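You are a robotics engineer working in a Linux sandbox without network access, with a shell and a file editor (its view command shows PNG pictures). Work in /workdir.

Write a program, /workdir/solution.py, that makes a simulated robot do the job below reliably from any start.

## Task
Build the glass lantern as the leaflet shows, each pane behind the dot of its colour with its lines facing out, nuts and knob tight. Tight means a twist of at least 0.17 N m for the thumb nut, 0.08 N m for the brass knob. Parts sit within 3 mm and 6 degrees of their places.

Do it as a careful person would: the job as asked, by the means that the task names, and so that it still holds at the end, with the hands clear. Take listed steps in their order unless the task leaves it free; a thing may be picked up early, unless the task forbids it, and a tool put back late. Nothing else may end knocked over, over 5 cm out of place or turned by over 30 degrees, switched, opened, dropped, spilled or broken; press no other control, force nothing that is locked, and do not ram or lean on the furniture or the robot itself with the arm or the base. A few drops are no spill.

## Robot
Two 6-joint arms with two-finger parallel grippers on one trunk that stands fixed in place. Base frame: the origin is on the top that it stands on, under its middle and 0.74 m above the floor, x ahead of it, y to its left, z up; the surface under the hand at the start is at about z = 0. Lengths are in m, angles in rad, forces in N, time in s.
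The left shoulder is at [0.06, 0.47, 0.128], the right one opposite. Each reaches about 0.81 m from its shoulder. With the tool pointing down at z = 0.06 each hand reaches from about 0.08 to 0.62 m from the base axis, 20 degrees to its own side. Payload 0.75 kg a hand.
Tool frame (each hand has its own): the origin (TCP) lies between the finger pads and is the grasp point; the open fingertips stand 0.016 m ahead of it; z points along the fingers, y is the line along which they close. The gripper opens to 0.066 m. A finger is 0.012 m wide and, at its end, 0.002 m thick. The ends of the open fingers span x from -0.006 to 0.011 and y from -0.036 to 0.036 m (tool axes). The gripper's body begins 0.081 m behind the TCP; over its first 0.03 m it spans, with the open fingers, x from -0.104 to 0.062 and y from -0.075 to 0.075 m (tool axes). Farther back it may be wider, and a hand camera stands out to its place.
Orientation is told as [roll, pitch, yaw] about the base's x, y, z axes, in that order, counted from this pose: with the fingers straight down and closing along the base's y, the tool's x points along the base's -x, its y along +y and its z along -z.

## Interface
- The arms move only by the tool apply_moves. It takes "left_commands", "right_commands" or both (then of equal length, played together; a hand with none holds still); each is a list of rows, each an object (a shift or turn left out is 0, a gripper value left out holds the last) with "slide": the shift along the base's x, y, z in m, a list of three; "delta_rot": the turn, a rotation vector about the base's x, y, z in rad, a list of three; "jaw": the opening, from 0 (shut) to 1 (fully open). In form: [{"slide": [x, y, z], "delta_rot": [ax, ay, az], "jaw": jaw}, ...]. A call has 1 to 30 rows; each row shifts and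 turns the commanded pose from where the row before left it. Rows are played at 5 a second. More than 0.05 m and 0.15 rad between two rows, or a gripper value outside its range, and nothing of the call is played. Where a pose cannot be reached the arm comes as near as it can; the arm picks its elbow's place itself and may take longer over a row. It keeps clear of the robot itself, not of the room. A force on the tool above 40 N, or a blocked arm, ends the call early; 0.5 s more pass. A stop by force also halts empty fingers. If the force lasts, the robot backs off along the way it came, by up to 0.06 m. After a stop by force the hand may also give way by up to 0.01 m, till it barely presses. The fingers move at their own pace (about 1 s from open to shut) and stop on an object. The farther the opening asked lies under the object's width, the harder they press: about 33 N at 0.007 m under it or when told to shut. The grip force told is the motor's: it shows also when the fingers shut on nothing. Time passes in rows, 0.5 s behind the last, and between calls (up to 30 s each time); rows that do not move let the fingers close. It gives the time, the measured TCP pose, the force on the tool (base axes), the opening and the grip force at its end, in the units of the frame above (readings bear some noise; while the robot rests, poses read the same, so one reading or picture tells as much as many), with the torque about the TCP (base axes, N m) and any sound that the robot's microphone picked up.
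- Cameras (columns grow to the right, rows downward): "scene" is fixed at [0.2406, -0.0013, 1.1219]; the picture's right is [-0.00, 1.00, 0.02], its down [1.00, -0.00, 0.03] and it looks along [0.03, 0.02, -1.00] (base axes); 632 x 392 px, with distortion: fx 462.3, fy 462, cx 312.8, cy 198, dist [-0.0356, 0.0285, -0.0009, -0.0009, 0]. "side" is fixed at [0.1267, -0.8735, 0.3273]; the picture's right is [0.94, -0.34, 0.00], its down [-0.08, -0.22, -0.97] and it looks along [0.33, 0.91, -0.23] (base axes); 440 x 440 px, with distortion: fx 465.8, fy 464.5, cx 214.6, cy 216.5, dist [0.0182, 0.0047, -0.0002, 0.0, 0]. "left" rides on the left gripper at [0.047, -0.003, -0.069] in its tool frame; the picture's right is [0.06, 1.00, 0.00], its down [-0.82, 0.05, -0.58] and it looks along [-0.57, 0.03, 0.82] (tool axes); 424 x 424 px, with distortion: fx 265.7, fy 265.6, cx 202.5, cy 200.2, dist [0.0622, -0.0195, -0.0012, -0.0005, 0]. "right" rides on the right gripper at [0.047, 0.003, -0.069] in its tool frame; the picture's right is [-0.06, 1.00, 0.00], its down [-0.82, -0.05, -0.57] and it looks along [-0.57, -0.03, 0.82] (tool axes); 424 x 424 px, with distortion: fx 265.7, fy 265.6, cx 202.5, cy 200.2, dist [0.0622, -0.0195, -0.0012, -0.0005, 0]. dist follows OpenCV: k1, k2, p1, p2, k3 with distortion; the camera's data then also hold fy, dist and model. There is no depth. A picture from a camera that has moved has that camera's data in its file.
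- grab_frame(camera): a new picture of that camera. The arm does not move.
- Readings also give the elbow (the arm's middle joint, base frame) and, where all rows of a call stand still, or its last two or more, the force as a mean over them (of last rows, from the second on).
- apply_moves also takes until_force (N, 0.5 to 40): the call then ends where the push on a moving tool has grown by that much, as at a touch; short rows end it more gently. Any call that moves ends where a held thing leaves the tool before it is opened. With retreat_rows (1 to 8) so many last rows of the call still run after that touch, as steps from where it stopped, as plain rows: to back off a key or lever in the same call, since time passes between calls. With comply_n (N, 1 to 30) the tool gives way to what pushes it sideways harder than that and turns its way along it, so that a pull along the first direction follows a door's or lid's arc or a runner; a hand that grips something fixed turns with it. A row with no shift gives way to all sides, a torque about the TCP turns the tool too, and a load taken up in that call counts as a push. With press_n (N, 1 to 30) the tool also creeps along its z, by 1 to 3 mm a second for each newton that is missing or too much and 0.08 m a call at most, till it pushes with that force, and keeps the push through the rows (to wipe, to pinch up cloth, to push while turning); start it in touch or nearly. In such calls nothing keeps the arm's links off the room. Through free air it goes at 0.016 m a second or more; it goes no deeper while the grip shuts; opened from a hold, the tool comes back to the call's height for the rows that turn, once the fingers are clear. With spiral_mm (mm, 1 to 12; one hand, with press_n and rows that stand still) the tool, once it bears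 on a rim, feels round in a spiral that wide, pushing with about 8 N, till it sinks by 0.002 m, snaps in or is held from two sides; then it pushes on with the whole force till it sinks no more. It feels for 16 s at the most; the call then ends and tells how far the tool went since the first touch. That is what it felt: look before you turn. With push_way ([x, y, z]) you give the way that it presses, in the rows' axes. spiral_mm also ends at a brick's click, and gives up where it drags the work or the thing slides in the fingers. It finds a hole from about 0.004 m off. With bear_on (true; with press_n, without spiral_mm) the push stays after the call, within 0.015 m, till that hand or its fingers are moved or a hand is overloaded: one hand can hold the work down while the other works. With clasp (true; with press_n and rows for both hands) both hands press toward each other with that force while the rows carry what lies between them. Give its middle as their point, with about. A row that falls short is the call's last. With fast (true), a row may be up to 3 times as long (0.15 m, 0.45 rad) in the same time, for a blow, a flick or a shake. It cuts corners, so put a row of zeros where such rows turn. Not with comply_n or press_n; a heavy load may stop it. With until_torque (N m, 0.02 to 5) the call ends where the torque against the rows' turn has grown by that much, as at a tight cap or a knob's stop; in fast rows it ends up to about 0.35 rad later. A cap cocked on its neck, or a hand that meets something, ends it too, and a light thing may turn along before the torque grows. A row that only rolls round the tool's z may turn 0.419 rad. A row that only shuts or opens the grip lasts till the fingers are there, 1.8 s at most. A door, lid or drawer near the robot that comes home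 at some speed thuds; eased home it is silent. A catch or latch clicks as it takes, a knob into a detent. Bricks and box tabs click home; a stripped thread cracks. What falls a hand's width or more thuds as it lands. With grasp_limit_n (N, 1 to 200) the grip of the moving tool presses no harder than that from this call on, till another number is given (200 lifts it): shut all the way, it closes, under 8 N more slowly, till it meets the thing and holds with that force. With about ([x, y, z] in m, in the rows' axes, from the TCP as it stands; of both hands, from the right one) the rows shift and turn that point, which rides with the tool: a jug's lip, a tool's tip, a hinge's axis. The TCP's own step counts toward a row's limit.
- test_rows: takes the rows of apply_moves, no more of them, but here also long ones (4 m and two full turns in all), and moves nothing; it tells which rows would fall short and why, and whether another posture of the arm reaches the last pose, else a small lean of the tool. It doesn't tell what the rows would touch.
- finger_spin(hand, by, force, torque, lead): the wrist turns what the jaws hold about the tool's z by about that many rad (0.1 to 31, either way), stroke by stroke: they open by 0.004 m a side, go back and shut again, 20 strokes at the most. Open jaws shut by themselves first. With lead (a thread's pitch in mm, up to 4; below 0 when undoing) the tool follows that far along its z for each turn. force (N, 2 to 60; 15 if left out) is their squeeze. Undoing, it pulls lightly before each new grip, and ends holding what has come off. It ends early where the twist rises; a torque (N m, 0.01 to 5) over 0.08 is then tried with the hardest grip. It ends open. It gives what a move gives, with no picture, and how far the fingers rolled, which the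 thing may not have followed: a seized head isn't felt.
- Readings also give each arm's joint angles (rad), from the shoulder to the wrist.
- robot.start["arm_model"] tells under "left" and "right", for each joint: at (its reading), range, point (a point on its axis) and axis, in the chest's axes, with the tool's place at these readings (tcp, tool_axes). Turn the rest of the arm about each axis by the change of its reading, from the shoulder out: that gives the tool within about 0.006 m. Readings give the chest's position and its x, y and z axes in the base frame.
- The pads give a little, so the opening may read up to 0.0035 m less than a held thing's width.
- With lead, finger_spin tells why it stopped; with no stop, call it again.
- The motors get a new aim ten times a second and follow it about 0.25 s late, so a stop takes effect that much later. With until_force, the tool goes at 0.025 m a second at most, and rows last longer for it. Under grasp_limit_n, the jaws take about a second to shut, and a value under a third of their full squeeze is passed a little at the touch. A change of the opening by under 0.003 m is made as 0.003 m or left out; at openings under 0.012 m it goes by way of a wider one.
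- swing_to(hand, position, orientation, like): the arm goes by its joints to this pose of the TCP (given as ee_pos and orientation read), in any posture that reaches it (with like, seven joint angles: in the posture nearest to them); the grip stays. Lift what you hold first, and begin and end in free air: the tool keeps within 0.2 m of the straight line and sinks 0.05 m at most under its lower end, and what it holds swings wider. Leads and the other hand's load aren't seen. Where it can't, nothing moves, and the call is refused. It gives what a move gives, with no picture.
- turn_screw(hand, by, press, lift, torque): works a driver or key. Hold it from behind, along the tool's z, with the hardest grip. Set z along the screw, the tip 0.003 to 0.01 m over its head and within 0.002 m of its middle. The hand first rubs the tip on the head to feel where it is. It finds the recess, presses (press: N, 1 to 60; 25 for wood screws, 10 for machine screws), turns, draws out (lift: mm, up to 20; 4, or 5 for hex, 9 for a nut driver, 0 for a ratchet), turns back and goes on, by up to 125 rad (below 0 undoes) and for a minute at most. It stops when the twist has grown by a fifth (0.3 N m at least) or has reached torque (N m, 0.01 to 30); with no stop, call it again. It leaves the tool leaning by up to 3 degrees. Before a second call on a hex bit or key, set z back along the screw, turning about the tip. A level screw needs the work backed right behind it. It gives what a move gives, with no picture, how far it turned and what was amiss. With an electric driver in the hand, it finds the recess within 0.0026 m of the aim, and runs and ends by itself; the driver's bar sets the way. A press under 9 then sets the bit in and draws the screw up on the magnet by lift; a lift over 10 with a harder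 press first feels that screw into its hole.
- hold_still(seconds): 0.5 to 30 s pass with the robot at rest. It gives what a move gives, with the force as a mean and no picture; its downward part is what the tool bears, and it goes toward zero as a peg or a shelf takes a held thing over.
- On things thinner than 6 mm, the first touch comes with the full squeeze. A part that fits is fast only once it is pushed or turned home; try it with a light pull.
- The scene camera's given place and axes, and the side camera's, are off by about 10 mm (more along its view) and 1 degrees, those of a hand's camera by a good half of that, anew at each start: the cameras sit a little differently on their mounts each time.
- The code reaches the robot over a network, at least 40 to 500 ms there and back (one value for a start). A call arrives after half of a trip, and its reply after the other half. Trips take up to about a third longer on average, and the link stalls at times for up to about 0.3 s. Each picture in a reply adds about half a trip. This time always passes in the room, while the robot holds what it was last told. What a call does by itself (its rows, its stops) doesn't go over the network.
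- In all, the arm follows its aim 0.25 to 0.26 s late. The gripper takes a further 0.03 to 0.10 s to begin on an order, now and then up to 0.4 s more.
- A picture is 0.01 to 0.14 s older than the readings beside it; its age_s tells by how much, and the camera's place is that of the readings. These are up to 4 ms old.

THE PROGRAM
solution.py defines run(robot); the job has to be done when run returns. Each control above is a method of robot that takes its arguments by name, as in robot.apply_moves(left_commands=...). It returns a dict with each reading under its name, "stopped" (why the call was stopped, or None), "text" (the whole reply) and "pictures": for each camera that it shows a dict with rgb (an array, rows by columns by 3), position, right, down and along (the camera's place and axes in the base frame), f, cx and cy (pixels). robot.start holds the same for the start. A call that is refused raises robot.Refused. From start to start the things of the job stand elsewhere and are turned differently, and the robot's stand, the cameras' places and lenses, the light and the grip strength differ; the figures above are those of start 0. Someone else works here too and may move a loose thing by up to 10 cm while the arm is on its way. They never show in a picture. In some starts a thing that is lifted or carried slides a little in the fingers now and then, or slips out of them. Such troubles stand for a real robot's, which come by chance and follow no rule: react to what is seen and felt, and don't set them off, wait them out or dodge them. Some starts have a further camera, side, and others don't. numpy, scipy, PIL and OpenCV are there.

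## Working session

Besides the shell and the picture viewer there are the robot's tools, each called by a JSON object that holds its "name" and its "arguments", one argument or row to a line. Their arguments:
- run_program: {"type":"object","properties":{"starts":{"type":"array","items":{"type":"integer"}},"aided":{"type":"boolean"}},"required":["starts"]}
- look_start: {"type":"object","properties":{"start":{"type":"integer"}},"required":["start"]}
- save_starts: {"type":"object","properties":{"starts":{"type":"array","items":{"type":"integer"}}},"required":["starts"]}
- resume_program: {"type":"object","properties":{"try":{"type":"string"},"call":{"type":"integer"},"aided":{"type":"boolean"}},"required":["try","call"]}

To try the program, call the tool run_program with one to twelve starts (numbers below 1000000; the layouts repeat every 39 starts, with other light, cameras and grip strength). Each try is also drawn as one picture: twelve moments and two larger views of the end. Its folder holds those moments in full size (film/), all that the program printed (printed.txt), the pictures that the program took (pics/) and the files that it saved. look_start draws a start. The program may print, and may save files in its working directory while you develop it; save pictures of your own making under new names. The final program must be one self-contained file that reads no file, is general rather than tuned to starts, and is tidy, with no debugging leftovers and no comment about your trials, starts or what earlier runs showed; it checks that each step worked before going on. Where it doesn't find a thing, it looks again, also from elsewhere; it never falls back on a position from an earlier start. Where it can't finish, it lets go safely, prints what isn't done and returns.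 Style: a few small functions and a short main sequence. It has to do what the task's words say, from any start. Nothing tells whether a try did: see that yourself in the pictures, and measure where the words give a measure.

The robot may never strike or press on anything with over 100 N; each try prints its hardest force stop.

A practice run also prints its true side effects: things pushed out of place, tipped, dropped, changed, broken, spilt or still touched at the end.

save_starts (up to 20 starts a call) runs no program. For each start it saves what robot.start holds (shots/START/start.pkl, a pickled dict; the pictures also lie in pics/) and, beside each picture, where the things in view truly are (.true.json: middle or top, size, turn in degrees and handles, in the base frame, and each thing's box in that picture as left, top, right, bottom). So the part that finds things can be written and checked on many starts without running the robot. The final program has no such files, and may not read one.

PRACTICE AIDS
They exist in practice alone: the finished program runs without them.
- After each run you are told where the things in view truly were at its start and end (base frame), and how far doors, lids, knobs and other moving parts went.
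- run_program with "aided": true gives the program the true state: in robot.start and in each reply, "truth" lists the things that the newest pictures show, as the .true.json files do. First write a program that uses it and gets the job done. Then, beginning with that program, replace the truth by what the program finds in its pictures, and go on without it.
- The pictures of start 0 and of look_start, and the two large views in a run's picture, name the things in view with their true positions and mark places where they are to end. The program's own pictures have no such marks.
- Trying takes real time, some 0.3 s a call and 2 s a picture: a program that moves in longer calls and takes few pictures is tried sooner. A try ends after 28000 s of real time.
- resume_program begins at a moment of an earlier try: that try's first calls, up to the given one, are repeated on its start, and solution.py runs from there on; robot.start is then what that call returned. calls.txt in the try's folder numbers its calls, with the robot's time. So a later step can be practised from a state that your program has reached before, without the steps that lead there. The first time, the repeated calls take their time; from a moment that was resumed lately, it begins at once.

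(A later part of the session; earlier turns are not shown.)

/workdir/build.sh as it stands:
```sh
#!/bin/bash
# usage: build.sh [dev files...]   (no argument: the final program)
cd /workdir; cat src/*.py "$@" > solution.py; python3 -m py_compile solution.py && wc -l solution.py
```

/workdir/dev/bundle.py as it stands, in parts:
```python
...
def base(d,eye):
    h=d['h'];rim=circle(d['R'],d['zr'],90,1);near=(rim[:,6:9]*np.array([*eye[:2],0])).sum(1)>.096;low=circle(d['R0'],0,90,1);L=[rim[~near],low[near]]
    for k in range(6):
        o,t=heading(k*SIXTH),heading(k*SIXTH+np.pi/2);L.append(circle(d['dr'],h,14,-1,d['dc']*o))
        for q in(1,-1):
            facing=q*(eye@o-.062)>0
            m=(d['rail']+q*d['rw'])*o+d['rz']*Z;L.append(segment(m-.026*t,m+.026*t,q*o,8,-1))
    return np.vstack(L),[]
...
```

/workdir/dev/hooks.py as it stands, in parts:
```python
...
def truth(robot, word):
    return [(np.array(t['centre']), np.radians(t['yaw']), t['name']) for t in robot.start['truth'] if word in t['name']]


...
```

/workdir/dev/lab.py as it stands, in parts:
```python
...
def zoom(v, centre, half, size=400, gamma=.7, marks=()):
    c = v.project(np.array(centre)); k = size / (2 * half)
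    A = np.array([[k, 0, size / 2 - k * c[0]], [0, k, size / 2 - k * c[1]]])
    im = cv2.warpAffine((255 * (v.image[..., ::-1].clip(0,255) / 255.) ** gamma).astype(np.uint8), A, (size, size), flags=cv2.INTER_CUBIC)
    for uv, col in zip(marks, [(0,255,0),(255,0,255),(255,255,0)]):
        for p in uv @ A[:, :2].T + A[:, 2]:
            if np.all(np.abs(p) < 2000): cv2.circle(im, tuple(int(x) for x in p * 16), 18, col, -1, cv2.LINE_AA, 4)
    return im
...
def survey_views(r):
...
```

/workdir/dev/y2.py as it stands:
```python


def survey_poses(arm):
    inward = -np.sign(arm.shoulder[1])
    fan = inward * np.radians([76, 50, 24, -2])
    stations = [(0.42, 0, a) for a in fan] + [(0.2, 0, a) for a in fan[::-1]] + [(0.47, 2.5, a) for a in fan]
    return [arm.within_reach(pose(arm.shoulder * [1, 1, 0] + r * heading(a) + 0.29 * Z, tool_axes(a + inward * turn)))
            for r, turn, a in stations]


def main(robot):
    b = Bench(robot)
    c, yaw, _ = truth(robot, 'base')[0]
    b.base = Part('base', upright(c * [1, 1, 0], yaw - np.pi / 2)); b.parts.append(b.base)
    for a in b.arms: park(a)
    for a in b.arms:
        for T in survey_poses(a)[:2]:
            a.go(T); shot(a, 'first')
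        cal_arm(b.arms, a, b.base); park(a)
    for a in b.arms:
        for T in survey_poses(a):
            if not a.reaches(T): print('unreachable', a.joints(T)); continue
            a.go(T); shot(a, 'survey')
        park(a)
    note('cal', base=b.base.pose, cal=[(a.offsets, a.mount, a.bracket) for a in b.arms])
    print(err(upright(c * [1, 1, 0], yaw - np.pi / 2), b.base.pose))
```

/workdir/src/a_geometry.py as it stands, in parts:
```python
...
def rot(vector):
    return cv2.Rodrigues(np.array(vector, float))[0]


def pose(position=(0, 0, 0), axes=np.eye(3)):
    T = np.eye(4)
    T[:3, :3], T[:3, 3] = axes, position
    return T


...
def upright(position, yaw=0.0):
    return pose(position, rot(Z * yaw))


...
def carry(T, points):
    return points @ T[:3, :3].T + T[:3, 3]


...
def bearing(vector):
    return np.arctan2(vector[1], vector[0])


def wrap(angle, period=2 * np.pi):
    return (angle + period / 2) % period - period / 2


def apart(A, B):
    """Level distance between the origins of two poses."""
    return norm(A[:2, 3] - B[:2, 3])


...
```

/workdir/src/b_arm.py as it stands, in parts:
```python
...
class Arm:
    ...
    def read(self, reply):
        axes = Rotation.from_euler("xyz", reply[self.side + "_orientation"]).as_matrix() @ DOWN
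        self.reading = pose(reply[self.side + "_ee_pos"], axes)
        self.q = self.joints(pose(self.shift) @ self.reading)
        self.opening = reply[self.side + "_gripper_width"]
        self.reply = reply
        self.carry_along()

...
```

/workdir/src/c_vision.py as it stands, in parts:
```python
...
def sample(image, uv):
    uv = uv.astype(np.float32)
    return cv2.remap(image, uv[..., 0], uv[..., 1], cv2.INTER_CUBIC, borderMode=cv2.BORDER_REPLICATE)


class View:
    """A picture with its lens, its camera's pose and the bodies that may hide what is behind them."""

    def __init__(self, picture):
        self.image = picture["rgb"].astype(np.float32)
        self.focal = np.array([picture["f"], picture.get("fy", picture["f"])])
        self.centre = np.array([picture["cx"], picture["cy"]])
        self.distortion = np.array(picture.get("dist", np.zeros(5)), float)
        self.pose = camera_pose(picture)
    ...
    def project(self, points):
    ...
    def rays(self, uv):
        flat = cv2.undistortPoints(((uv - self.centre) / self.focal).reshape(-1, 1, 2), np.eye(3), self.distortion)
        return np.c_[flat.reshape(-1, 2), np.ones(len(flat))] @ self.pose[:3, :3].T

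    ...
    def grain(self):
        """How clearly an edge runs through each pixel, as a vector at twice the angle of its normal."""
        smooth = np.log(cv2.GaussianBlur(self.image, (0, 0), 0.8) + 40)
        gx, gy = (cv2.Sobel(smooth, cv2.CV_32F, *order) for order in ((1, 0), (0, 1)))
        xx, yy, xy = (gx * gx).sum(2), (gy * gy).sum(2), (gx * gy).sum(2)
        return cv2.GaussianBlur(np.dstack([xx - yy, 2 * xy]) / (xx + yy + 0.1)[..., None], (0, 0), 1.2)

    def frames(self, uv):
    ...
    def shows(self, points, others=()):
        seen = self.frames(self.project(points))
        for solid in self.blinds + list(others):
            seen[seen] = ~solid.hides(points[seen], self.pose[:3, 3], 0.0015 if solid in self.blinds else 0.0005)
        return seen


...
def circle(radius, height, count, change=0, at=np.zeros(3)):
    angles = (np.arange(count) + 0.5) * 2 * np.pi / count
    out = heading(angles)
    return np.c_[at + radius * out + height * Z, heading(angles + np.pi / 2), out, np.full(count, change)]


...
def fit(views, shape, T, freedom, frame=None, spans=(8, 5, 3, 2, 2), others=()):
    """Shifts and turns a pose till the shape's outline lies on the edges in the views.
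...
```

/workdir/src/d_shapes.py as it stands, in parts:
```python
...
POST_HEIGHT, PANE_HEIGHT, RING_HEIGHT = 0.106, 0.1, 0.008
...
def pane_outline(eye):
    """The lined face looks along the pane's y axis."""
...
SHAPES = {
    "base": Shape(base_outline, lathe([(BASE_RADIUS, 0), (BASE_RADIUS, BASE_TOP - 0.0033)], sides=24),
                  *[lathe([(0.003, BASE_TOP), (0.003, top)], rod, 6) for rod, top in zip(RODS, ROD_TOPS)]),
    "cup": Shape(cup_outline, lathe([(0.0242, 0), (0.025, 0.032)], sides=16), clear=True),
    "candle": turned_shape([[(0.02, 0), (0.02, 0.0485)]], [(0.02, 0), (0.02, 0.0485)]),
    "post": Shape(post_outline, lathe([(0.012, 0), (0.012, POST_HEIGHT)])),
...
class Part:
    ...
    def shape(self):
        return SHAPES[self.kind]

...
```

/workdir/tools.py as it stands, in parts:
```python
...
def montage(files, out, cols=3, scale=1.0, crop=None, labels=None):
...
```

View /workdir/tmp/m1.png

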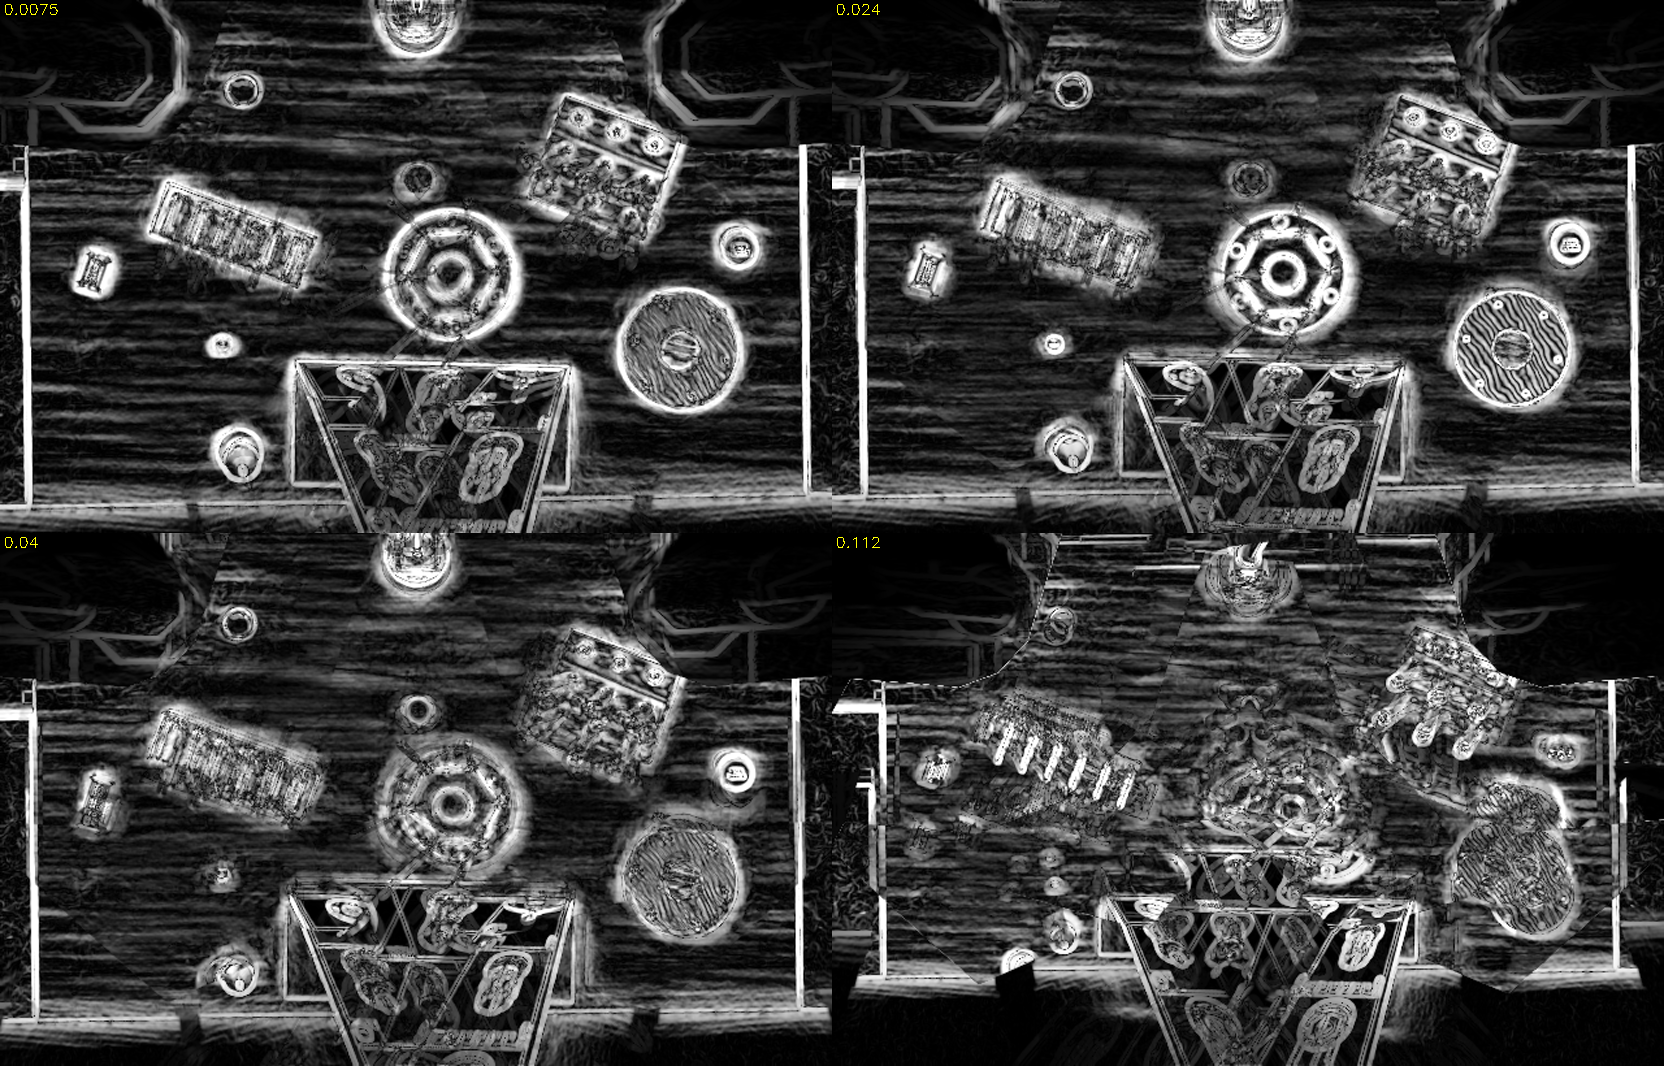

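```bash
cd /workdir && python3 - <<'EOF'
p='src/c_vision.py'; s=open(p).read()
s=s.replace('''        """How clearly an edge runs through each pixel, as a vector at twice the angle of its normal."""
        smooth = np.log(cv2.GaussianBlur(self.image, (0, 0), 0.8) + 40)
        gx, gy = (cv2.Sobel(smooth, cv2.CV_32F, *order) for order in ((1, 0), (0, 1)))
        xx, yy, xy = (gx * gx).sum(2), (gy * gy).sum(2), (gx * gy).sum(2)
        return cv2.GaussianBlur(np.dstack([xx - yy, 2 * xy]) / (xx + yy + 0.1)[..., None], (0, 0), 1.2)
''','''        return cv2.GaussianBlur(grain_of(self.image, 0.1), (0, 0), 1.2)

    @functools.cached_property
    def unhidden(self):
        """A mask of the pixels that the blinds leave free."""
        height, width = self.image.shape[:2]
        uv = np.stack(np.meshgrid(np.arange(2.0, width, 4), np.arange(2.0, height, 4)), -1)
        free = self.shows(self.pose[:3, 3] + self.rays(uv)).reshape(uv.shape[:2]).astype(np.float32)
        return cv2.resize(cv2.erode(free, np.ones((3, 3))), (width, height))
''')
s=s.replace('''class View:''','''def grain_of(image, faint):
    """How clearly an edge runs through each pixel, as a vector at twice the angle of its normal."""
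    smooth = np.log(cv2.GaussianBlur(image.clip(0), (0, 0), 0.7) + 40)
    gx, gy = (cv2.Sobel(smooth, cv2.CV_32F, *order) for order in ((1, 0), (0, 1)))
    xx, yy, xy = (cv2.transform(a * b, np.ones((1, 3))) for a, b in ((gx, gx), (gy, gy), (gx, gy)))
    return np.dstack([xx - yy, 2 * xy]) / (xx + yy + faint)[..., None]


def tint_of(rgb):
    """Red over green, green over blue, and brightness, as logarithms."""
    return np.log(rgb.clip(0) + 12) @ np.array([[1, 0, 0], [-1, 1, 1], [0, -1, 0]], np.float32)


class View:''')
open(p,'w').write(s)
EOF
cat > src/g_find.py <<'EOF'


# ---------------------------------------------------------------- finding things

CELL = 0.002
CELLS = np.stack(np.meshgrid(np.arange(-0.03, 0.82, CELL), np.arange(-0.64, 0.64, CELL), [0.0], indexing="ij"), -1)[:, :, 0]
Look = collections.namedtuple("Look", "count levels top radius tint")
LOOKS = {
    "ring": Look(1, [0.016], RING_HEIGHT, 0.088, (0.2, -0.1, -0.8)),
    "post": Look(6, [0.014], POST_HEIGHT, 0.012, (0.2, -0.1, -1.1)),
    "pane": Look(6, [0.012], PANE_HEIGHT, 0.003, None),
    "cap": Look(1, [0], 0.0075, 0.034, (0.55, 0.3, -0.6)),
    "candle": Look(1, [0], 0.0485, 0.02, (-0.12, -0.2, 0.2)),
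    "cup": Look(1, [0], 0.032, 0.0235, (-0.08, -0.15, 0)),
    "knob": Look(1, [0], 0.02, 0.0125, (0.09, 0.45, -0.35)),
    "nut": Look(3, [0, 0.014], 0.012, 0.0125, (0.05, 0.4, -0.15)),
}


def wood_tint(view):
    """The tint of the table top in a view: that of the brighter half of what it shows at table level."""
    cells = CELLS[20:260:4, 20:-20:4].reshape(-1, 3)
    uv = view.project(cells[view.shows(cells)])
    if len(uv) < 20:
        uv = np.argwhere(view.unhidden[::8, ::8] > 0.9)[:, ::-1] * 8
    tints = tint_of(sample(view.image, uv[None])[0])
    return np.median(tints[tints[:, 2] >= np.median(tints[:, 2])], axis=0)


class Survey:
    """Views from above, laid over each other on level planes: what is at a plane's height comes out sharp."""

    def __init__(self, views):
        self.views = views
        for view in views:
            view.wood = wood_tint(view)

    def from_above(self, height):
        """For each view: its picture on the plane, and how well it sees each cell."""
        cells = cv2.resize(CELLS, None, fx=0.2, fy=0.2, interpolation=cv2.INTER_AREA) + height * Z
        for view in self.views:
            ray = view.pose[:3, 3] - cells
            weight = 0.09 * ray[..., 2] ** 4 / norm(ray, axis=2) ** 6
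            maps = cv2.resize(np.dstack([view.project(cells), weight]).astype(np.float32), CELLS.shape[1::-1])
            yield view, sample(view.image, maps), maps[..., 2] * sample(view.unhidden, maps).clip(0, 1)

    @functools.cache
    def layer(self, height):
        """The mean grain and the mean tint, against the wood's, on a plane."""
        total, weights = 0, 0.02
        for view, image, weight in self.from_above(height):
            total = total + np.dstack([grain_of(image, 0.3), tint_of(image) - view.wood]) * weight[..., None]
            weights = weights + weight
        return np.split(total / weights[..., None], [2], axis=2)

    def nearest(self, point, count):
        """The views that show a point best."""
        views = [view for view in self.views if view.shows(point[None])[0]]
        return sorted(views, key=lambda view: norm((view.pose[:3, 3] - point) * [1.5, 1.5, 1]))[:count]


def votes(grain, outline):
    """For each cell, how much of a level outline lies on edges when its origin is there."""
    size = int(np.abs(outline[:, :2]).max() / CELL) + 2
    kernels = np.zeros((2, 2 * size + 1, 2 * size + 1), np.float32)
    for (x, y), (nx, ny) in zip((outline[:, :2] / CELL).round().astype(int) + size, outline[:, 6:8]):
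        kernels[:, x, y] += np.array([ny * ny - nx * nx, 2 * nx * ny]) / len(outline)
    return sum(cv2.filter2D(np.ascontiguousarray(grain[..., i]), -1, kernels[i]) for i in (0, 1))


def disc_mean(image, radius):
    disc = cv2.getStructuringElement(cv2.MORPH_ELLIPSE, (2 * int(radius / CELL) + 1,) * 2).astype(np.float32)
    return cv2.filter2D(image, -1, disc / disc.sum())


def peaks(score, spacing, count):
    spots = np.argwhere(score == ndimage.maximum_filter(score, int(spacing / CELL) * 2 + 1))
    return [tuple(spot) for spot in spots[np.argsort(-score[tuple(spots.T)])[:count]]]


def proposals(survey, kind, count):
    """Likely poses of a kind of part, each with its score."""
    look, found = LOOKS[kind], []
    for level in look.levels:
        grain, tint = survey.layer(level + look.top)
        if kind == "pane":
            yaws = np.arange(0, np.pi, np.pi / 30)
            top = pane_outline(Z)
            top = top[(top[:, 2] == PANE_HEIGHT) & (top[:, 5] == 0)]
            maps = np.array([votes(grain, top @ np.kron(np.eye(4), rot(Z * yaw).T)[:10, :10]) for yaw in yaws])
            score, yaw = maps.max(0) + 0.3 * norm(disc_mean(tint, 0.002), axis=2).clip(0, 0.6), yaws[maps.argmax(0)]
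        else:
            misfit = norm((disc_mean(tint, 0.8 * look.radius) - look.tint) * [1, 0.7, 0.4], axis=2)
            score, yaw = votes(grain, circle(look.radius, 0, 120)) - misfit, 0 * misfit
        found += [(score[spot], upright(CELLS[spot] + level * Z, yaw[spot])) for spot in peaks(score, 0.016, count)]
    return sorted(found, key=lambda pair: -pair[0])[:count]
EOF
./build.sh dev/hooks.py dev/common.py dev/y2.py
cat > tmp/a.py <<'EOF'
from dev.lab import *
import time
class RR: pass
for n in (1,2,4,10,16,25,27,34):
    r=Run('021_start%d'%n); b,V=survey_views(r); RR.start=r.start;t=time.time()
    S=Survey(V['survey']+V['base']); print('== start',n)
    for kind,look in LOOKS.items():
        tr=[c for c,_,_ in truth(RR,{'ring':'top ring','candle':'votive'}.get(kind,kind))]
        out=[]
        for sc,T in proposals(S,kind,look.count+3):
            ok=any(norm((c-T[:3,3])[:2])<.016 for c in tr)
            out.append('%.2f'%sc+('*' if ok else '(%d,%d,%d)'%tuple(T[:3,3]*1000)))
        print(kind,*out)
    print(time.time()-t)
EOF
./py tmp/a.py
```

```text
1134 solution.py
== start 1
ring 0.61* 0.08(278,8,16) 0.07(308,308,16) 0.07(306,270,16)
post 0.39* 0.38* 0.35* 0.33* 0.29* 0.25(486,-23,14) 0.20(620,52,14) 0.19* 0.16(630,566,14)
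pane 0.87* 0.83* 0.82* 0.80* 0.79* 0.76(266,-566,12) 0.76* 0.72(238,558,12) 0.69(530,-572,12)
cap 0.68(68,-181,0) -0.11(276,-201,0) -0.11(288,-181,0) -0.12(296,-369,0)
candle 0.84* 0.16(572,194,0) 0.15(568,76,0) 0.14(568,-19,0)
cup 0.32(268,-11,0) 0.30* 0.26(402,-401,0) 0.21(382,-407,0)
knob 0.60(448,-241,0) 0.59(242,338,0) 0.58(200,32,0) 0.53(248,290,0)
nut 0.54(200,32,14) 0.52(240,338,14) 0.50(242,338,0) 0.48(446,-241,14) 0.48(200,32,0) 0.46(246,290,14)
10.392655611038208
== start 2
ring 0.74* 0.11(368,54,16) 0.07(378,14,16) 0.06(282,266,16)
post 0.46* 0.41* 0.34* 0.32* 0.31* 0.25(656,-207,14) 0.25(544,-203,14) 0.25(602,18,14) 0.23(550,-177,14)
pane 0.97* 0.91* 0.90* 0.88* 0.87* 0.81* 0.80(270,-562,12) 0.74(232,558,12) 0.68(616,564,12)
cap 0.71(480,-447,0) -0.08(326,-229,0) -0.16(284,-391,0) -0.16(322,-311,0)
candle 0.86* 0.16(544,-55,0) 0.16(626,-207,0) 0.13(658,-191,0)
cup 0.31* 0.30(370,32,0) 0.29(454,-249,0) 0.15(542,-221,0)
knob 0.64(206,276,0) 0.62(204,348,0) 0.59(228,214,0) 0.57(318,88,0)
nut 0.65(204,278,14) 0.65(204,348,14) 0.60(204,346,0) 0.57(230,212,14) 0.54(206,276,0) 0.49(502,-317,14)
9.256541967391968
== start 4
ring 0.77* 0.10(398,80,16) 0.08(386,38,16) 0.06(162,-203,16)
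post 0.47* 0.44* 0.41* 0.37* 0.35* 0.32(630,100,14) 0.27* 0.12(156,-289,14) 0.11(598,194,14)
pane 0.91* 0.90* 0.87* 0.84* 0.82* 0.81* 0.76(230,594,12) 0.72(284,594,12) 0.68(238,-557,12)
cap 0.66(454,-161,0) -0.12(198,-137,0) -0.13(200,-207,0) -0.14(524,432,0)
candle 0.82* 0.16(576,26,0) 0.15(580,238,0) 0.13(578,-25,0)
cup 0.38* 0.33(446,-299,0) 0.29(390,60,0) 0.18(590,230,0)
knob 0.58(334,6,0) 0.58(168,236,0) 0.55(564,-199,0) 0.54(164,296,0)
nut 0.58(166,236,14) 0.56(162,296,14) 0.54(168,234,0) 0.50(164,296,0) 0.49(560,-201,14) 0.45(408,-19,14)
9.612231969833374
== start 10
ring 0.71* 0.08(248,16,16) 0.06(580,328,16) 0.06(252,36,16)
post 0.55* 0.49* 0.40* 0.39* 0.37* 0.36* 0.35(442,102,14) 0.32(556,76,14) 0.22(600,238,14)
pane 0.92* 0.91* 0.87* 0.84* 0.83* 0.77* 0.76(232,-531,12) 0.76(586,-533,12) 0.75(244,590,12)
cap 0.71(390,-245,0) -0.13(224,-165,0) -0.16(246,-231,0) -0.18(244,-317,0)
candle 0.88* 0.16(498,8,0) 0.15(516,220,0) 0.15(492,-149,0)
cup 0.30* 0.30(230,30,0) 0.19(610,182,0) 0.18(124,-173,0)
knob 0.59(562,-251,0) 0.59(210,308,0) 0.59(220,366,0) 0.58(208,104,0)
nut 0.65(218,366,14) 0.61(220,366,0) 0.59(212,230,14) 0.58(208,306,14) 0.51(208,104,14) 0.49(208,106,0)
9.296027660369873
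== start 16
ring 0.70* 0.09(352,54,16) 0.09(332,54,16) 0.07(336,32,16)
post 0.57* 0.43* 0.38* 0.37* 0.35* 0.23(608,-225,14) 0.21(594,0,14) 0.16(578,-181,14) 0.14(618,370,14)
pane 0.90* 0.84* 0.84* 0.83* 0.82* 0.79* 0.79(266,-570,12) 0.74(224,556,12) 0.70(396,-580,12)
cap 0.66(606,-357,0) -0.06(316,-151,0) -0.14(294,-343,0) -0.15(588,366,0)
candle 0.83* 0.14(534,-61,0) 0.14(516,-229,0) 0.12(542,32,0)
cup 0.44(300,-449,0) 0.36* 0.29(340,36,0) 0.17(516,-223,0)
knob 0.66(228,358,0) 0.59(198,242,0) 0.59(276,84,0) 0.58(214,298,0)
nut 0.68(226,358,14) 0.63(228,356,0) 0.57(200,240,14) 0.56(214,298,14) 0.48(212,300,0) 0.46(480,-357,0)
9.353780269622803
== start 25
ring 0.68* 0.09(388,74,16) 0.06(390,34,16) 0.06(408,44,16)
post 0.61* 0.55* 0.42* 0.40* 0.40* 0.27* 0.21(610,74,14) 0.18(630,240,14) 0.16(544,-161,14)
pane 0.92* 0.90* 0.90* 0.88* 0.87* 0.80* 0.77(238,-590,12) 0.76(222,558,12) 0.76(270,-564,12)
cap 0.44(664,-271,0) -0.10(310,-373,0) -0.11(364,-191,0) -0.16(354,-257,0)
candle 0.83* 0.20(108,-275,0) 0.14(546,-167,0) 0.14(556,-1,0)
cup 0.37* 0.31(388,52,0) 0.19(246,2,0) 0.16(572,206,0)
knob 0.59(174,310,0) 0.57(346,120,0) 0.57(498,-297,0) 0.56(152,254,0)
nut 0.66(172,310,14) 0.64(194,366,0) 0.63(192,366,14) 0.61(150,254,14) 0.60(172,310,0) 0.53(152,252,0)
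9.101924896240234
== start 27
ring 0.67* 0.10(298,38,16) 0.04(218,-231,16) 0.02(314,296,16)
post 0.44* 0.42* 0.40* 0.37* 0.36* 0.31* 0.30(578,92,14) 0.28(456,110,14) 0.25(522,128,14)
pane 0.95* 0.91* 0.88* 0.85* 0.83* 0.81* 0.78(232,-531,12) 0.74(234,588,12) 0.71(580,-539,12)
cap 0.08(200,-419,0) -0.12(270,376,0) -0.12(200,-219,0) -0.14(200,-159,0)
candle 0.86* 0.21(520,-143,0) 0.14(522,18,0) 0.13(526,-29,0)
cup 0.30(286,54,0) 0.30(326,-189,0) 0.25* 0.17(510,-139,0)
knob 0.61(198,334,0) 0.60(410,-279,0) 0.57(192,272,0) 0.55(298,-23,0)
nut 0.61(196,334,14) 0.60(190,274,14) 0.52(198,334,0) 0.51(408,-279,14) 0.46(360,24,14) 0.44(202,394,14)
9.697111129760742
== start 34
ring 0.72* 0.07(362,42,16) 0.07(308,318,16) 0.06(370,4,16)
post 0.52* 0.42* 0.40* 0.39* 0.37* 0.28(632,102,14) 0.22* 0.16(640,592,14) 0.14(428,428,14)
pane 0.93* 0.91* 0.85* 0.83* 0.82* 0.77* 0.73(230,588,12) 0.71(264,-531,12) 0.68(292,588,12)
cap 0.72(392,-203,0) -0.10(186,-135,0) -0.14(200,-307,0) -0.15(200,-231,0)
candle 0.83* 0.17(590,232,0) 0.15(558,-133,0) 0.14(570,-19,0)
cup 0.34* 0.32(364,24,0) 0.26(384,-327,0) 0.15(550,-19,0)
knob 0.62(242,402,0) 0.61(240,350,0) 0.57(338,-51,0) 0.51(418,-39,0)
nut 0.64(240,402,14) 0.59(240,352,14) 0.56(242,350,0) 0.55(242,402,0) 0.51(584,-217,14) 0.47(242,284,14)
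9.662663459777832
```

```bash
cd /workdir && cat > tmp/a.py <<'EOF'
from dev.lab import *
import time
class RR: pass
ims=[];labs=[]
for n in (1,2,4,10,16,25,27,34):
    r=Run('021_start%d'%n); b,V=survey_views(r); RR.start=r.start;t=time.time()
    S=Survey(V['survey']+V['base']); print('== start',n)
    for kind,look in LOOKS.items():
        if kind in('ring','candle'): continue
        tr=[c for c,_,_ in truth(RR,{'ring':'top ring','candle':'votive'}.get(kind,kind))]
        out=[];shape=SHAPES[kind]
        for sc,T in proposals(S,kind,look.count+(3 if kind!='knob' else 7)):
            if apart(T,b.base.pose)<.095: continue
            vs=S.nearest(carry(T,look.top*Z),4)
            starts=[T@upright(np.zeros(3),a) for a in (np.arange(12)*np.pi/6 if kind=='post' else [0])]
            fr=[.003,.003,.002,1e-5,1e-5,.2 if kind in('post','pane') else 1e-5]
            T,sh,_=max([fit(vs,shape,T,fr,spans=(4,3,2)) for T in starts],key=lambda x:x[1])
            per=[fit([v],shape,T,[.0015]*3+[1e-5]*3,spans=(3,2,2))[1] for v in vs]
            ok=[ (c,y) for c,y,_ in truth(RR,kind) if norm((c-T[:3,3])[:2])<.016]
            out.append('%.2f/%.2f/%.2f'%(sc,sh,np.mean(per))+('*'+('%d'%np.degrees(wrap(bearing(T[:3,0])-ok[0][1]-np.pi,2*np.pi if kind=='post' else np.pi)) if kind!='cup' else '') if ok else '(%d,%d,%d)'%tuple(T[:3,3]*1000)))
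            if kind=='knob' and n in(1,4) and sc>.4:
                for v in vs[:2]: ims.append(zoom(v,T[:3,3]+.012*Z,28,200));labs.append(n)
        print(kind,*out)
    print(time.time()-t)
montage(ims,'tmp/m1.png',8,labels=labs)
EOF
./py tmp/a.py
```

```text
== start 1
post 0.39/0.60/0.90*1 0.38/0.64/0.81*3 0.35/0.70/0.83*0 0.33/0.62/0.76*1 0.29/0.58/0.77*0 0.25/0.24/0.26(486,-24,16) 0.20/0.36/0.38(620,52,12) 0.19/0.58/0.88*0 0.16/0.10/0.09(628,565,14)
pane 0.87/0.66/0.75*0 0.83/0.67/0.70*0 0.82/0.65/0.68*-1 0.80/0.63/0.66*0 0.79/0.70/0.71*0 0.76/0.32/0.36(265,-566,10) 0.76/0.72/0.75*-1 0.72/0.23/0.27(237,556,13) 0.69/0.23/0.23(529,-571,14)
cap 0.68/0.82/0.86(67,-182,0) -0.11/0.34/0.39(276,-201,0) -0.11/0.27/0.29(287,-181,0) -0.12/0.33/0.35(296,-369,0)
cup 0.30/0.45/0.59* 0.26/0.21/0.22(402,-401,0) 0.21/0.18/0.19(382,-407,0)
knob 0.60/0.79/0.88(448,-241,-1) 0.59/0.72/0.74(242,337,-1) 0.53/0.63/0.96(247,289,0) 0.49/0.61/0.93(243,229,0) 0.29/0.29/0.32(70,-175,0)
nut 0.52/0.62/0.88(240,337,14) 0.50/0.66/0.88(242,336,0) 0.48/0.68/0.76(447,-241,9) 0.46/0.66/0.82(247,289,12)
11.421349048614502
== start 2
post 0.46/0.89/0.90*0 0.41/0.85/0.91*-2 0.34/0.88/0.89*0 0.32/0.88/0.92*-1 0.31/0.83/0.86*-1 0.25/0.26/0.26(656,-209,15) 0.25/0.22/0.23(545,-204,12) 0.25/0.38/0.37(602,19,13) 0.23/0.31/0.31(550,-178,13)
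pane 0.97/0.70/0.73*0 0.91/0.70/0.73*0 0.90/0.75/0.77*0 0.88/0.70/0.74*1 0.87/0.73/0.76*0 0.81/0.67/0.77*0 0.80/0.31/0.30(270,-560,14) 0.74/0.25/0.29(230,556,11) 0.68/0.15/0.17(614,563,13)
cap 0.71/0.80/0.87(479,-446,0) -0.08/0.31/0.38(326,-230,0) -0.16/0.29/0.32(284,-392,0) -0.16/0.35/0.40(321,-312,-1)
cup 0.31/0.47/0.50* 0.29/0.23/0.24(454,-250,0) 0.15/0.18/0.18(542,-220,1)
knob 0.64/0.86/0.92(204,277,2) 0.62/0.77/0.79(202,347,1) 0.59/0.82/0.88(229,212,2) 0.56/0.80/0.87(502,-317,0) 0.17/0.25/0.32(472,-445,-2)
nut 0.65/0.90/0.93(204,277,13) 0.65/0.76/0.81(202,347,13) 0.60/0.64/0.68(203,347,3) 0.57/0.93/0.96(230,212,13) 0.54/0.59/0.82(206,275,3) 0.49/0.71/0.74(502,-317,13)
11.177061080932617
== start 4
post 0.47/0.83/0.89*0 0.44/0.75/0.89*0 0.41/0.75/0.91*0 0.37/0.86/0.87*-1 0.35/0.73/0.87*0 0.32/0.50/0.54(629,99,13) 0.27/0.80/0.87*0 0.12/0.29/0.30(156,-288,15) 0.11/0.37/0.37(598,193,15)
pane 0.91/0.52/0.51*1 0.90/0.64/0.69*1 0.87/0.53/0.70*1 0.84/0.62/0.69*0 0.82/0.50/0.55*1 0.81/0.57/0.71*0 0.76/0.23/0.27(230,591,16) 0.72/0.19/0.22(286,594,14) 0.68/0.29/0.27(238,-557,14)
cap 0.66/0.73/0.87(454,-162,0) -0.12/0.30/0.31(197,-138,-1) -0.13/0.29/0.40(199,-208,0) -0.14/0.36/0.38(523,432,2)
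cup 0.38/0.49/0.49* 0.33/0.23/0.25(445,-299,2) 0.18/0.24/0.25(588,231,1)
knob 0.58/0.82/0.94(166,236,1) 0.55/0.71/0.87(560,-202,0) 0.54/0.75/0.87(161,296,1) 0.22/0.44/0.49(442,-162,0) 0.15/0.47/0.62(209,367,1)
nut 0.58/0.87/0.95(166,236,12) 0.56/0.74/0.81(161,296,13) 0.54/0.60/0.81(167,234,4) 0.50/0.62/0.65(162,295,4) 0.49/0.55/0.78(561,-201,13)
11.322928190231323
== start 10
post 0.55/0.82/0.86*-1 0.49/0.87/0.86*0 0.40/0.83/0.86*-2 0.39/0.70/0.77*-2 0.37/0.77/0.85*-1 0.36/0.90/0.93*0 0.35/0.33/0.33(443,101,13) 0.32/0.44/0.44(555,75,12) 0.22/0.21/0.22(599,237,17)
pane 0.92/0.86/0.87*0 0.91/0.89/0.88*0 0.87/0.82/0.81*0 0.84/0.83/0.82*0 0.83/0.83/0.87*0 0.77/0.69/0.76*0 0.76/0.29/0.31(229,-532,13) 0.76/0.23/0.25(584,-533,14) 0.75/0.29/0.29(241,590,12)
cap 0.71/0.86/0.87(391,-245,0) -0.13/0.47/0.53(223,-167,0) -0.16/0.43/0.43(246,-232,0) -0.18/0.37/0.42(243,-317,0)
cup 0.30/0.58/0.54* 0.19/0.24/0.22(610,181,0) 0.18/0.21/0.22(122,-173,-1)
knob 0.59/0.94/0.95(563,-252,-1) 0.59/0.78/0.90(208,307,2) 0.59/0.70/0.72(218,366,0) 0.54/0.82/0.93(213,230,2) 0.16/0.32/0.39(381,-248,-2)
nut 0.65/0.77/0.80(218,366,12) 0.61/0.68/0.71(218,366,2) 0.59/0.83/0.95(213,230,13) 0.58/0.83/0.97(208,307,13)
11.575763702392578
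== start 16
post 0.57/0.78/0.86*-3 0.43/0.86/0.91*-1 0.38/0.83/0.89*0 0.37/0.89/0.92*1 0.35/0.85/0.95*0 0.23/0.31/0.31(608,-227,14) 0.21/0.46/0.47(592,0,13) 0.16/0.36/0.35(576,-181,15) 0.14/0.10/0.10(618,371,16)
pane 0.90/0.77/0.80*0 0.84/0.81/0.81*0 0.84/0.76/0.87*0 0.83/0.80/0.79*0 0.82/0.71/0.83*0 0.79/0.58/0.60*-5 0.79/0.37/0.38(265,-570,14) 0.74/0.21/0.22(223,553,14) 0.70/0.39/0.38(393,-579,11)
cap 0.66/0.93/0.93(607,-357,-1) -0.06/0.32/0.32(316,-152,0) -0.14/0.29/0.30(295,-343,-1) -0.15/0.29/0.26(586,365,0)
cup 0.44/0.29/0.28(300,-449,1) 0.36/0.52/0.57* 0.17/0.23/0.24(514,-222,3)
knob 0.66/0.89/0.92(226,357,0) 0.59/0.87/0.96(200,239,1) 0.58/0.88/0.96(213,298,2) 0.58/0.87/0.91(480,-357,-1) 0.33/0.46/0.46(594,-358,0)
nut 0.68/0.90/0.94(226,357,10) 0.63/0.86/0.97(226,357,8) 0.57/0.90/0.98(200,239,13) 0.56/0.82/0.89(213,298,12) 0.48/0.58/0.72(213,298,1) 0.46/0.59/0.60(480,-357,0)
11.973548889160156
== start 25
post 0.61/0.77/0.91*0 0.55/0.71/0.86*2 0.42/0.73/0.86*1 0.40/0.66/0.87*0 0.40/0.71/0.85*1 0.27/0.91/0.94*0 0.21/0.52/0.50(609,72,13) 0.18/0.19/0.20(627,240,14) 0.16/0.24/0.25(542,-161,14)
pane 0.92/0.77/0.83*0 0.90/0.81/0.81*0 0.90/0.88/0.87*0 0.88/0.83/0.84*0 0.87/0.88/0.89*0 0.80/0.80/0.84*0 0.77/0.29/0.30(237,-589,13) 0.76/0.27/0.27(225,556,11) 0.76/0.28/0.33(268,-561,16)
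cap 0.44/0.65/0.69(663,-272,0) -0.10/0.28/0.28(309,-372,0) -0.11/0.33/0.35(364,-192,1) -0.16/0.40/0.45(352,-258,0)
cup 0.37/0.67/0.66* 0.19/0.17/0.19(244,0,0) 0.16/0.19/0.18(572,204,0)
knob 0.59/0.77/0.88(171,309,1) 0.57/0.94/0.96(498,-298,0) 0.56/0.64/0.77(150,253,1) 0.54/0.63/0.70(191,366,1) 0.28/0.34/0.38(652,-272,0)
nut 0.66/0.83/0.93(170,309,13) 0.64/0.55/0.65(193,366,1) 0.63/0.73/0.79(191,366,12) 0.61/0.69/0.80(149,254,15) 0.60/0.62/0.76(171,309,2) 0.53/0.50/0.61(152,251,2)
11.580312013626099
== start 27
post 0.44/0.96/0.99*0 0.42/0.85/0.97*0 0.40/0.88/0.97*0 0.37/0.79/0.97*-1 0.36/0.91/0.96*0 0.31/0.85/0.96*0 0.30/0.54/0.57(577,93,12) 0.28/0.24/0.28(457,109,10) 0.25/0.23/0.25(522,127,14)
pane 0.95/0.73/0.79*-1 0.91/0.74/0.77*-1 0.88/0.78/0.77*0 0.85/0.70/0.75*0 0.83/0.75/0.73*0 0.81/0.67/0.71*0 0.78/0.42/0.44(231,-531,13) 0.74/0.19/0.23(234,586,13) 0.71/0.21/0.22(578,-540,14)
cap 0.08/0.64/0.69(198,-419,0) -0.12/0.20/0.22(270,376,0) -0.12/0.42/0.43(199,-219,0) -0.14/0.39/0.45(200,-161,-1)
cup 0.30/0.24/0.25(326,-189,0) 0.25/0.41/0.43* 0.17/0.23/0.23(509,-140,2)
knob 0.61/0.74/0.94(196,333,2) 0.60/0.87/0.88(410,-280,0) 0.57/0.76/0.86(190,273,0) 0.47/0.56/0.59(199,394,1)
nut 0.61/0.89/0.93(195,333,14) 0.60/0.91/0.98(190,274,13) 0.52/0.68/0.83(196,333,2) 0.51/0.76/0.77(410,-280,10) 0.44/0.65/0.76(200,394,13)
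11.65243148803711
== start 34
post 0.52/0.73/0.86*0 0.42/0.75/0.89*0 0.40/0.73/0.96*0 0.39/0.67/0.93*2 0.37/0.73/0.95*0 0.28/0.47/0.51(633,102,12) 0.22/0.65/0.86*1 0.16/0.09/0.10(639,591,16) 0.14/0.27/0.27(427,427,14)
pane 0.93/0.71/0.76*0 0.91/0.69/0.74*0 0.85/0.61/0.73*0 0.83/0.64/0.71*0 0.82/0.63/0.71*0 0.77/0.67/0.75*0 0.73/0.19/0.21(228,588,11) 0.71/0.22/0.21(265,-530,12) 0.68/0.18/0.20(289,588,10)
cap 0.72/0.77/0.78(393,-203,1) -0.10/0.26/0.27(186,-137,-1) -0.14/0.32/0.37(201,-307,0) -0.15/0.34/0.35(200,-232,0)
cup 0.34/0.48/0.52* 0.26/0.18/0.21(384,-327,0) 0.15/0.24/0.27(551,-20,-2)
knob 0.62/0.71/0.82(240,401,1) 0.61/0.76/0.88(239,350,-3) 0.50/0.76/0.85(243,281,0) 0.50/0.82/0.91(584,-217,1)
nut 0.64/0.86/0.94(239,402,12) 0.59/0.74/0.98(240,351,13) 0.56/0.68/0.93(241,350,2) 0.55/0.66/0.80(241,401,2) 0.51/0.81/0.83(584,-217,12) 0.47/0.72/0.98(242,282,13)
11.558862447738647
```

View /workdir/tmp/m1.png

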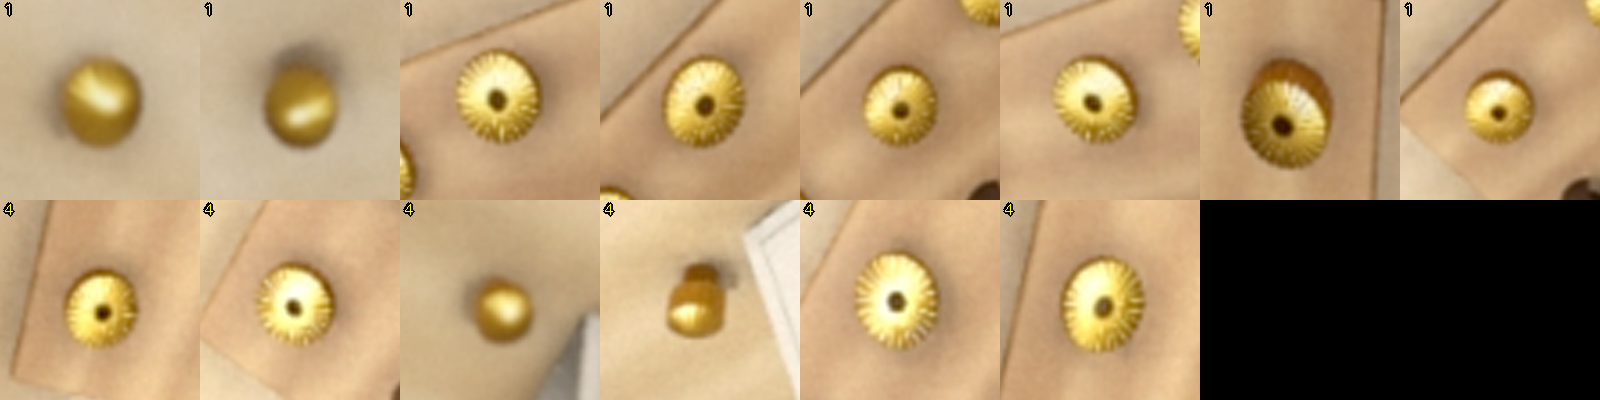

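```bash
cd /workdir && cat > tmp/a.py <<'EOF'
from dev.lab import *
import time
class RR: pass
ims=[];labs=[]
for n in (2,10,25,27):
    r=Run('021_start%d'%n); b,V=survey_views(r); RR.start=r.start;t=time.time()
    S=Survey(V['survey']+V['base'])
    g,tint=S.layer(.004)
    ims.append((128+tint*[600,400,100]).clip(0,255).astype(np.uint8)[...,::-1])
    best=0;D=[];W=[]
    for view,image,w in S.from_above(.004):
        t=cv2.GaussianBlur(tint_of(image)-view.wood,(0,0),1.)
        D.append(np.exp(-((t[...,0]/.06)**2+(t[...,1]/.12)**2+(t[...,2]/.6)**2)/2));W.append(w)
    D=np.array(D);W=np.array(W)
    ims.append(np.dstack([(D*W).sum(0)/(W.sum(0)+.002)*255]*3).astype(np.uint8))
    idx=lambda p:tuple(((p[:2]-CELLS[0,0,:2])/CELL).round().astype(int))
    for k,h,rad in(('post',.12,.009),('votive',.0485,.016),('cup',.032,.018),('top ring',.024,.07)):
        print(n,k,np.mean([disc_mean(S.layer(h)[1],rad)[idx(c)] for c,_,_ in truth(RR,k)],0).round(2),end='; ')
    print()
    print([(nm[:3],disc_mean(S.layer(.112)[1],.002)[idx(c+b.base.pose[:3,3]-truth(RR,'base')[0][0])].round(2).tolist()) for c,_,nm in truth(RR,'pane')])
montage(ims,'tmp/m1.png',2)
EOF
./py tmp/a.py | sed -E 's/([0-9]\.[0-9]{2})[0-9]+/\1/g'
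```

```text
2 post [ 0.18 -0.03 -1.12]; 2 votive [-0.13 -0.18  0.18]; 2 cup [-0.06 -0.09 -0.12]; 2 top ring [ 0.16 -0.03 -0.85]; 
[('red', [0.95, -0.09, -1.13]), ('ora', [0.50, 0.68, -0.62]), ('yel', [0.01, 1.16, -0.01]), ('gre', [-0.43, 0.66, -0.09]), ('blu', [-0.46, -0.89, -0.79]), ('pur', [0.34, -0.89, -0.93])]
10 post [ 0.2  -0.04 -1.28]; 10 votive [-0.13 -0.19  0.19]; 10 cup [-0.06 -0.08 -0.13]; 10 top ring [ 0.15 -0.04 -0.87]; 
[('red', [1.04, -0.10, -1.25]), ('ora', [0.41, 0.68, -0.43]), ('yel', [-0.00, 1.01, 0.07]), ('gre', [-0.51, 0.76, -0.14]), ('blu', [-0.41, -0.82, -0.64]), ('pur', [0.36, -0.94, -1.0])]
25 post [ 0.16 -0.06 -1.03]; 25 votive [-0.14 -0.24  0.2 ]; 25 cup [-0.06 -0.11 -0.17]; 25 top ring [ 0.13 -0.05 -0.79]; 
[('red', [0.99, -0.12, -1.21]), ('ora', [0.43, 0.55, -0.5]), ('yel', [0.02, 1.10, -0.01]), ('gre', [-0.54, 0.77, -0.37]), ('blu', [-0.49, -0.89, -0.76]), ('pur', [0.37, -0.88, -1.05])]
27 post [ 0.23  0.03 -1.22]; 27 votive [-0.12 -0.17  0.22]; 27 cup [-0.05 -0.07 -0.15]; 27 top ring [ 0.14 -0.08 -0.69]; 
[('red', [0.68, -0.10, -0.93]), ('ora', [0.34, 0.46, -0.56]), ('yel', [0.01, 0.75, -0.00]), ('gre', [-0.41, 0.55, -0.30]), ('blu', [-0.27, -0.66, -0.60]), ('pur', [0.33, -0.85, -0.97])]
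```

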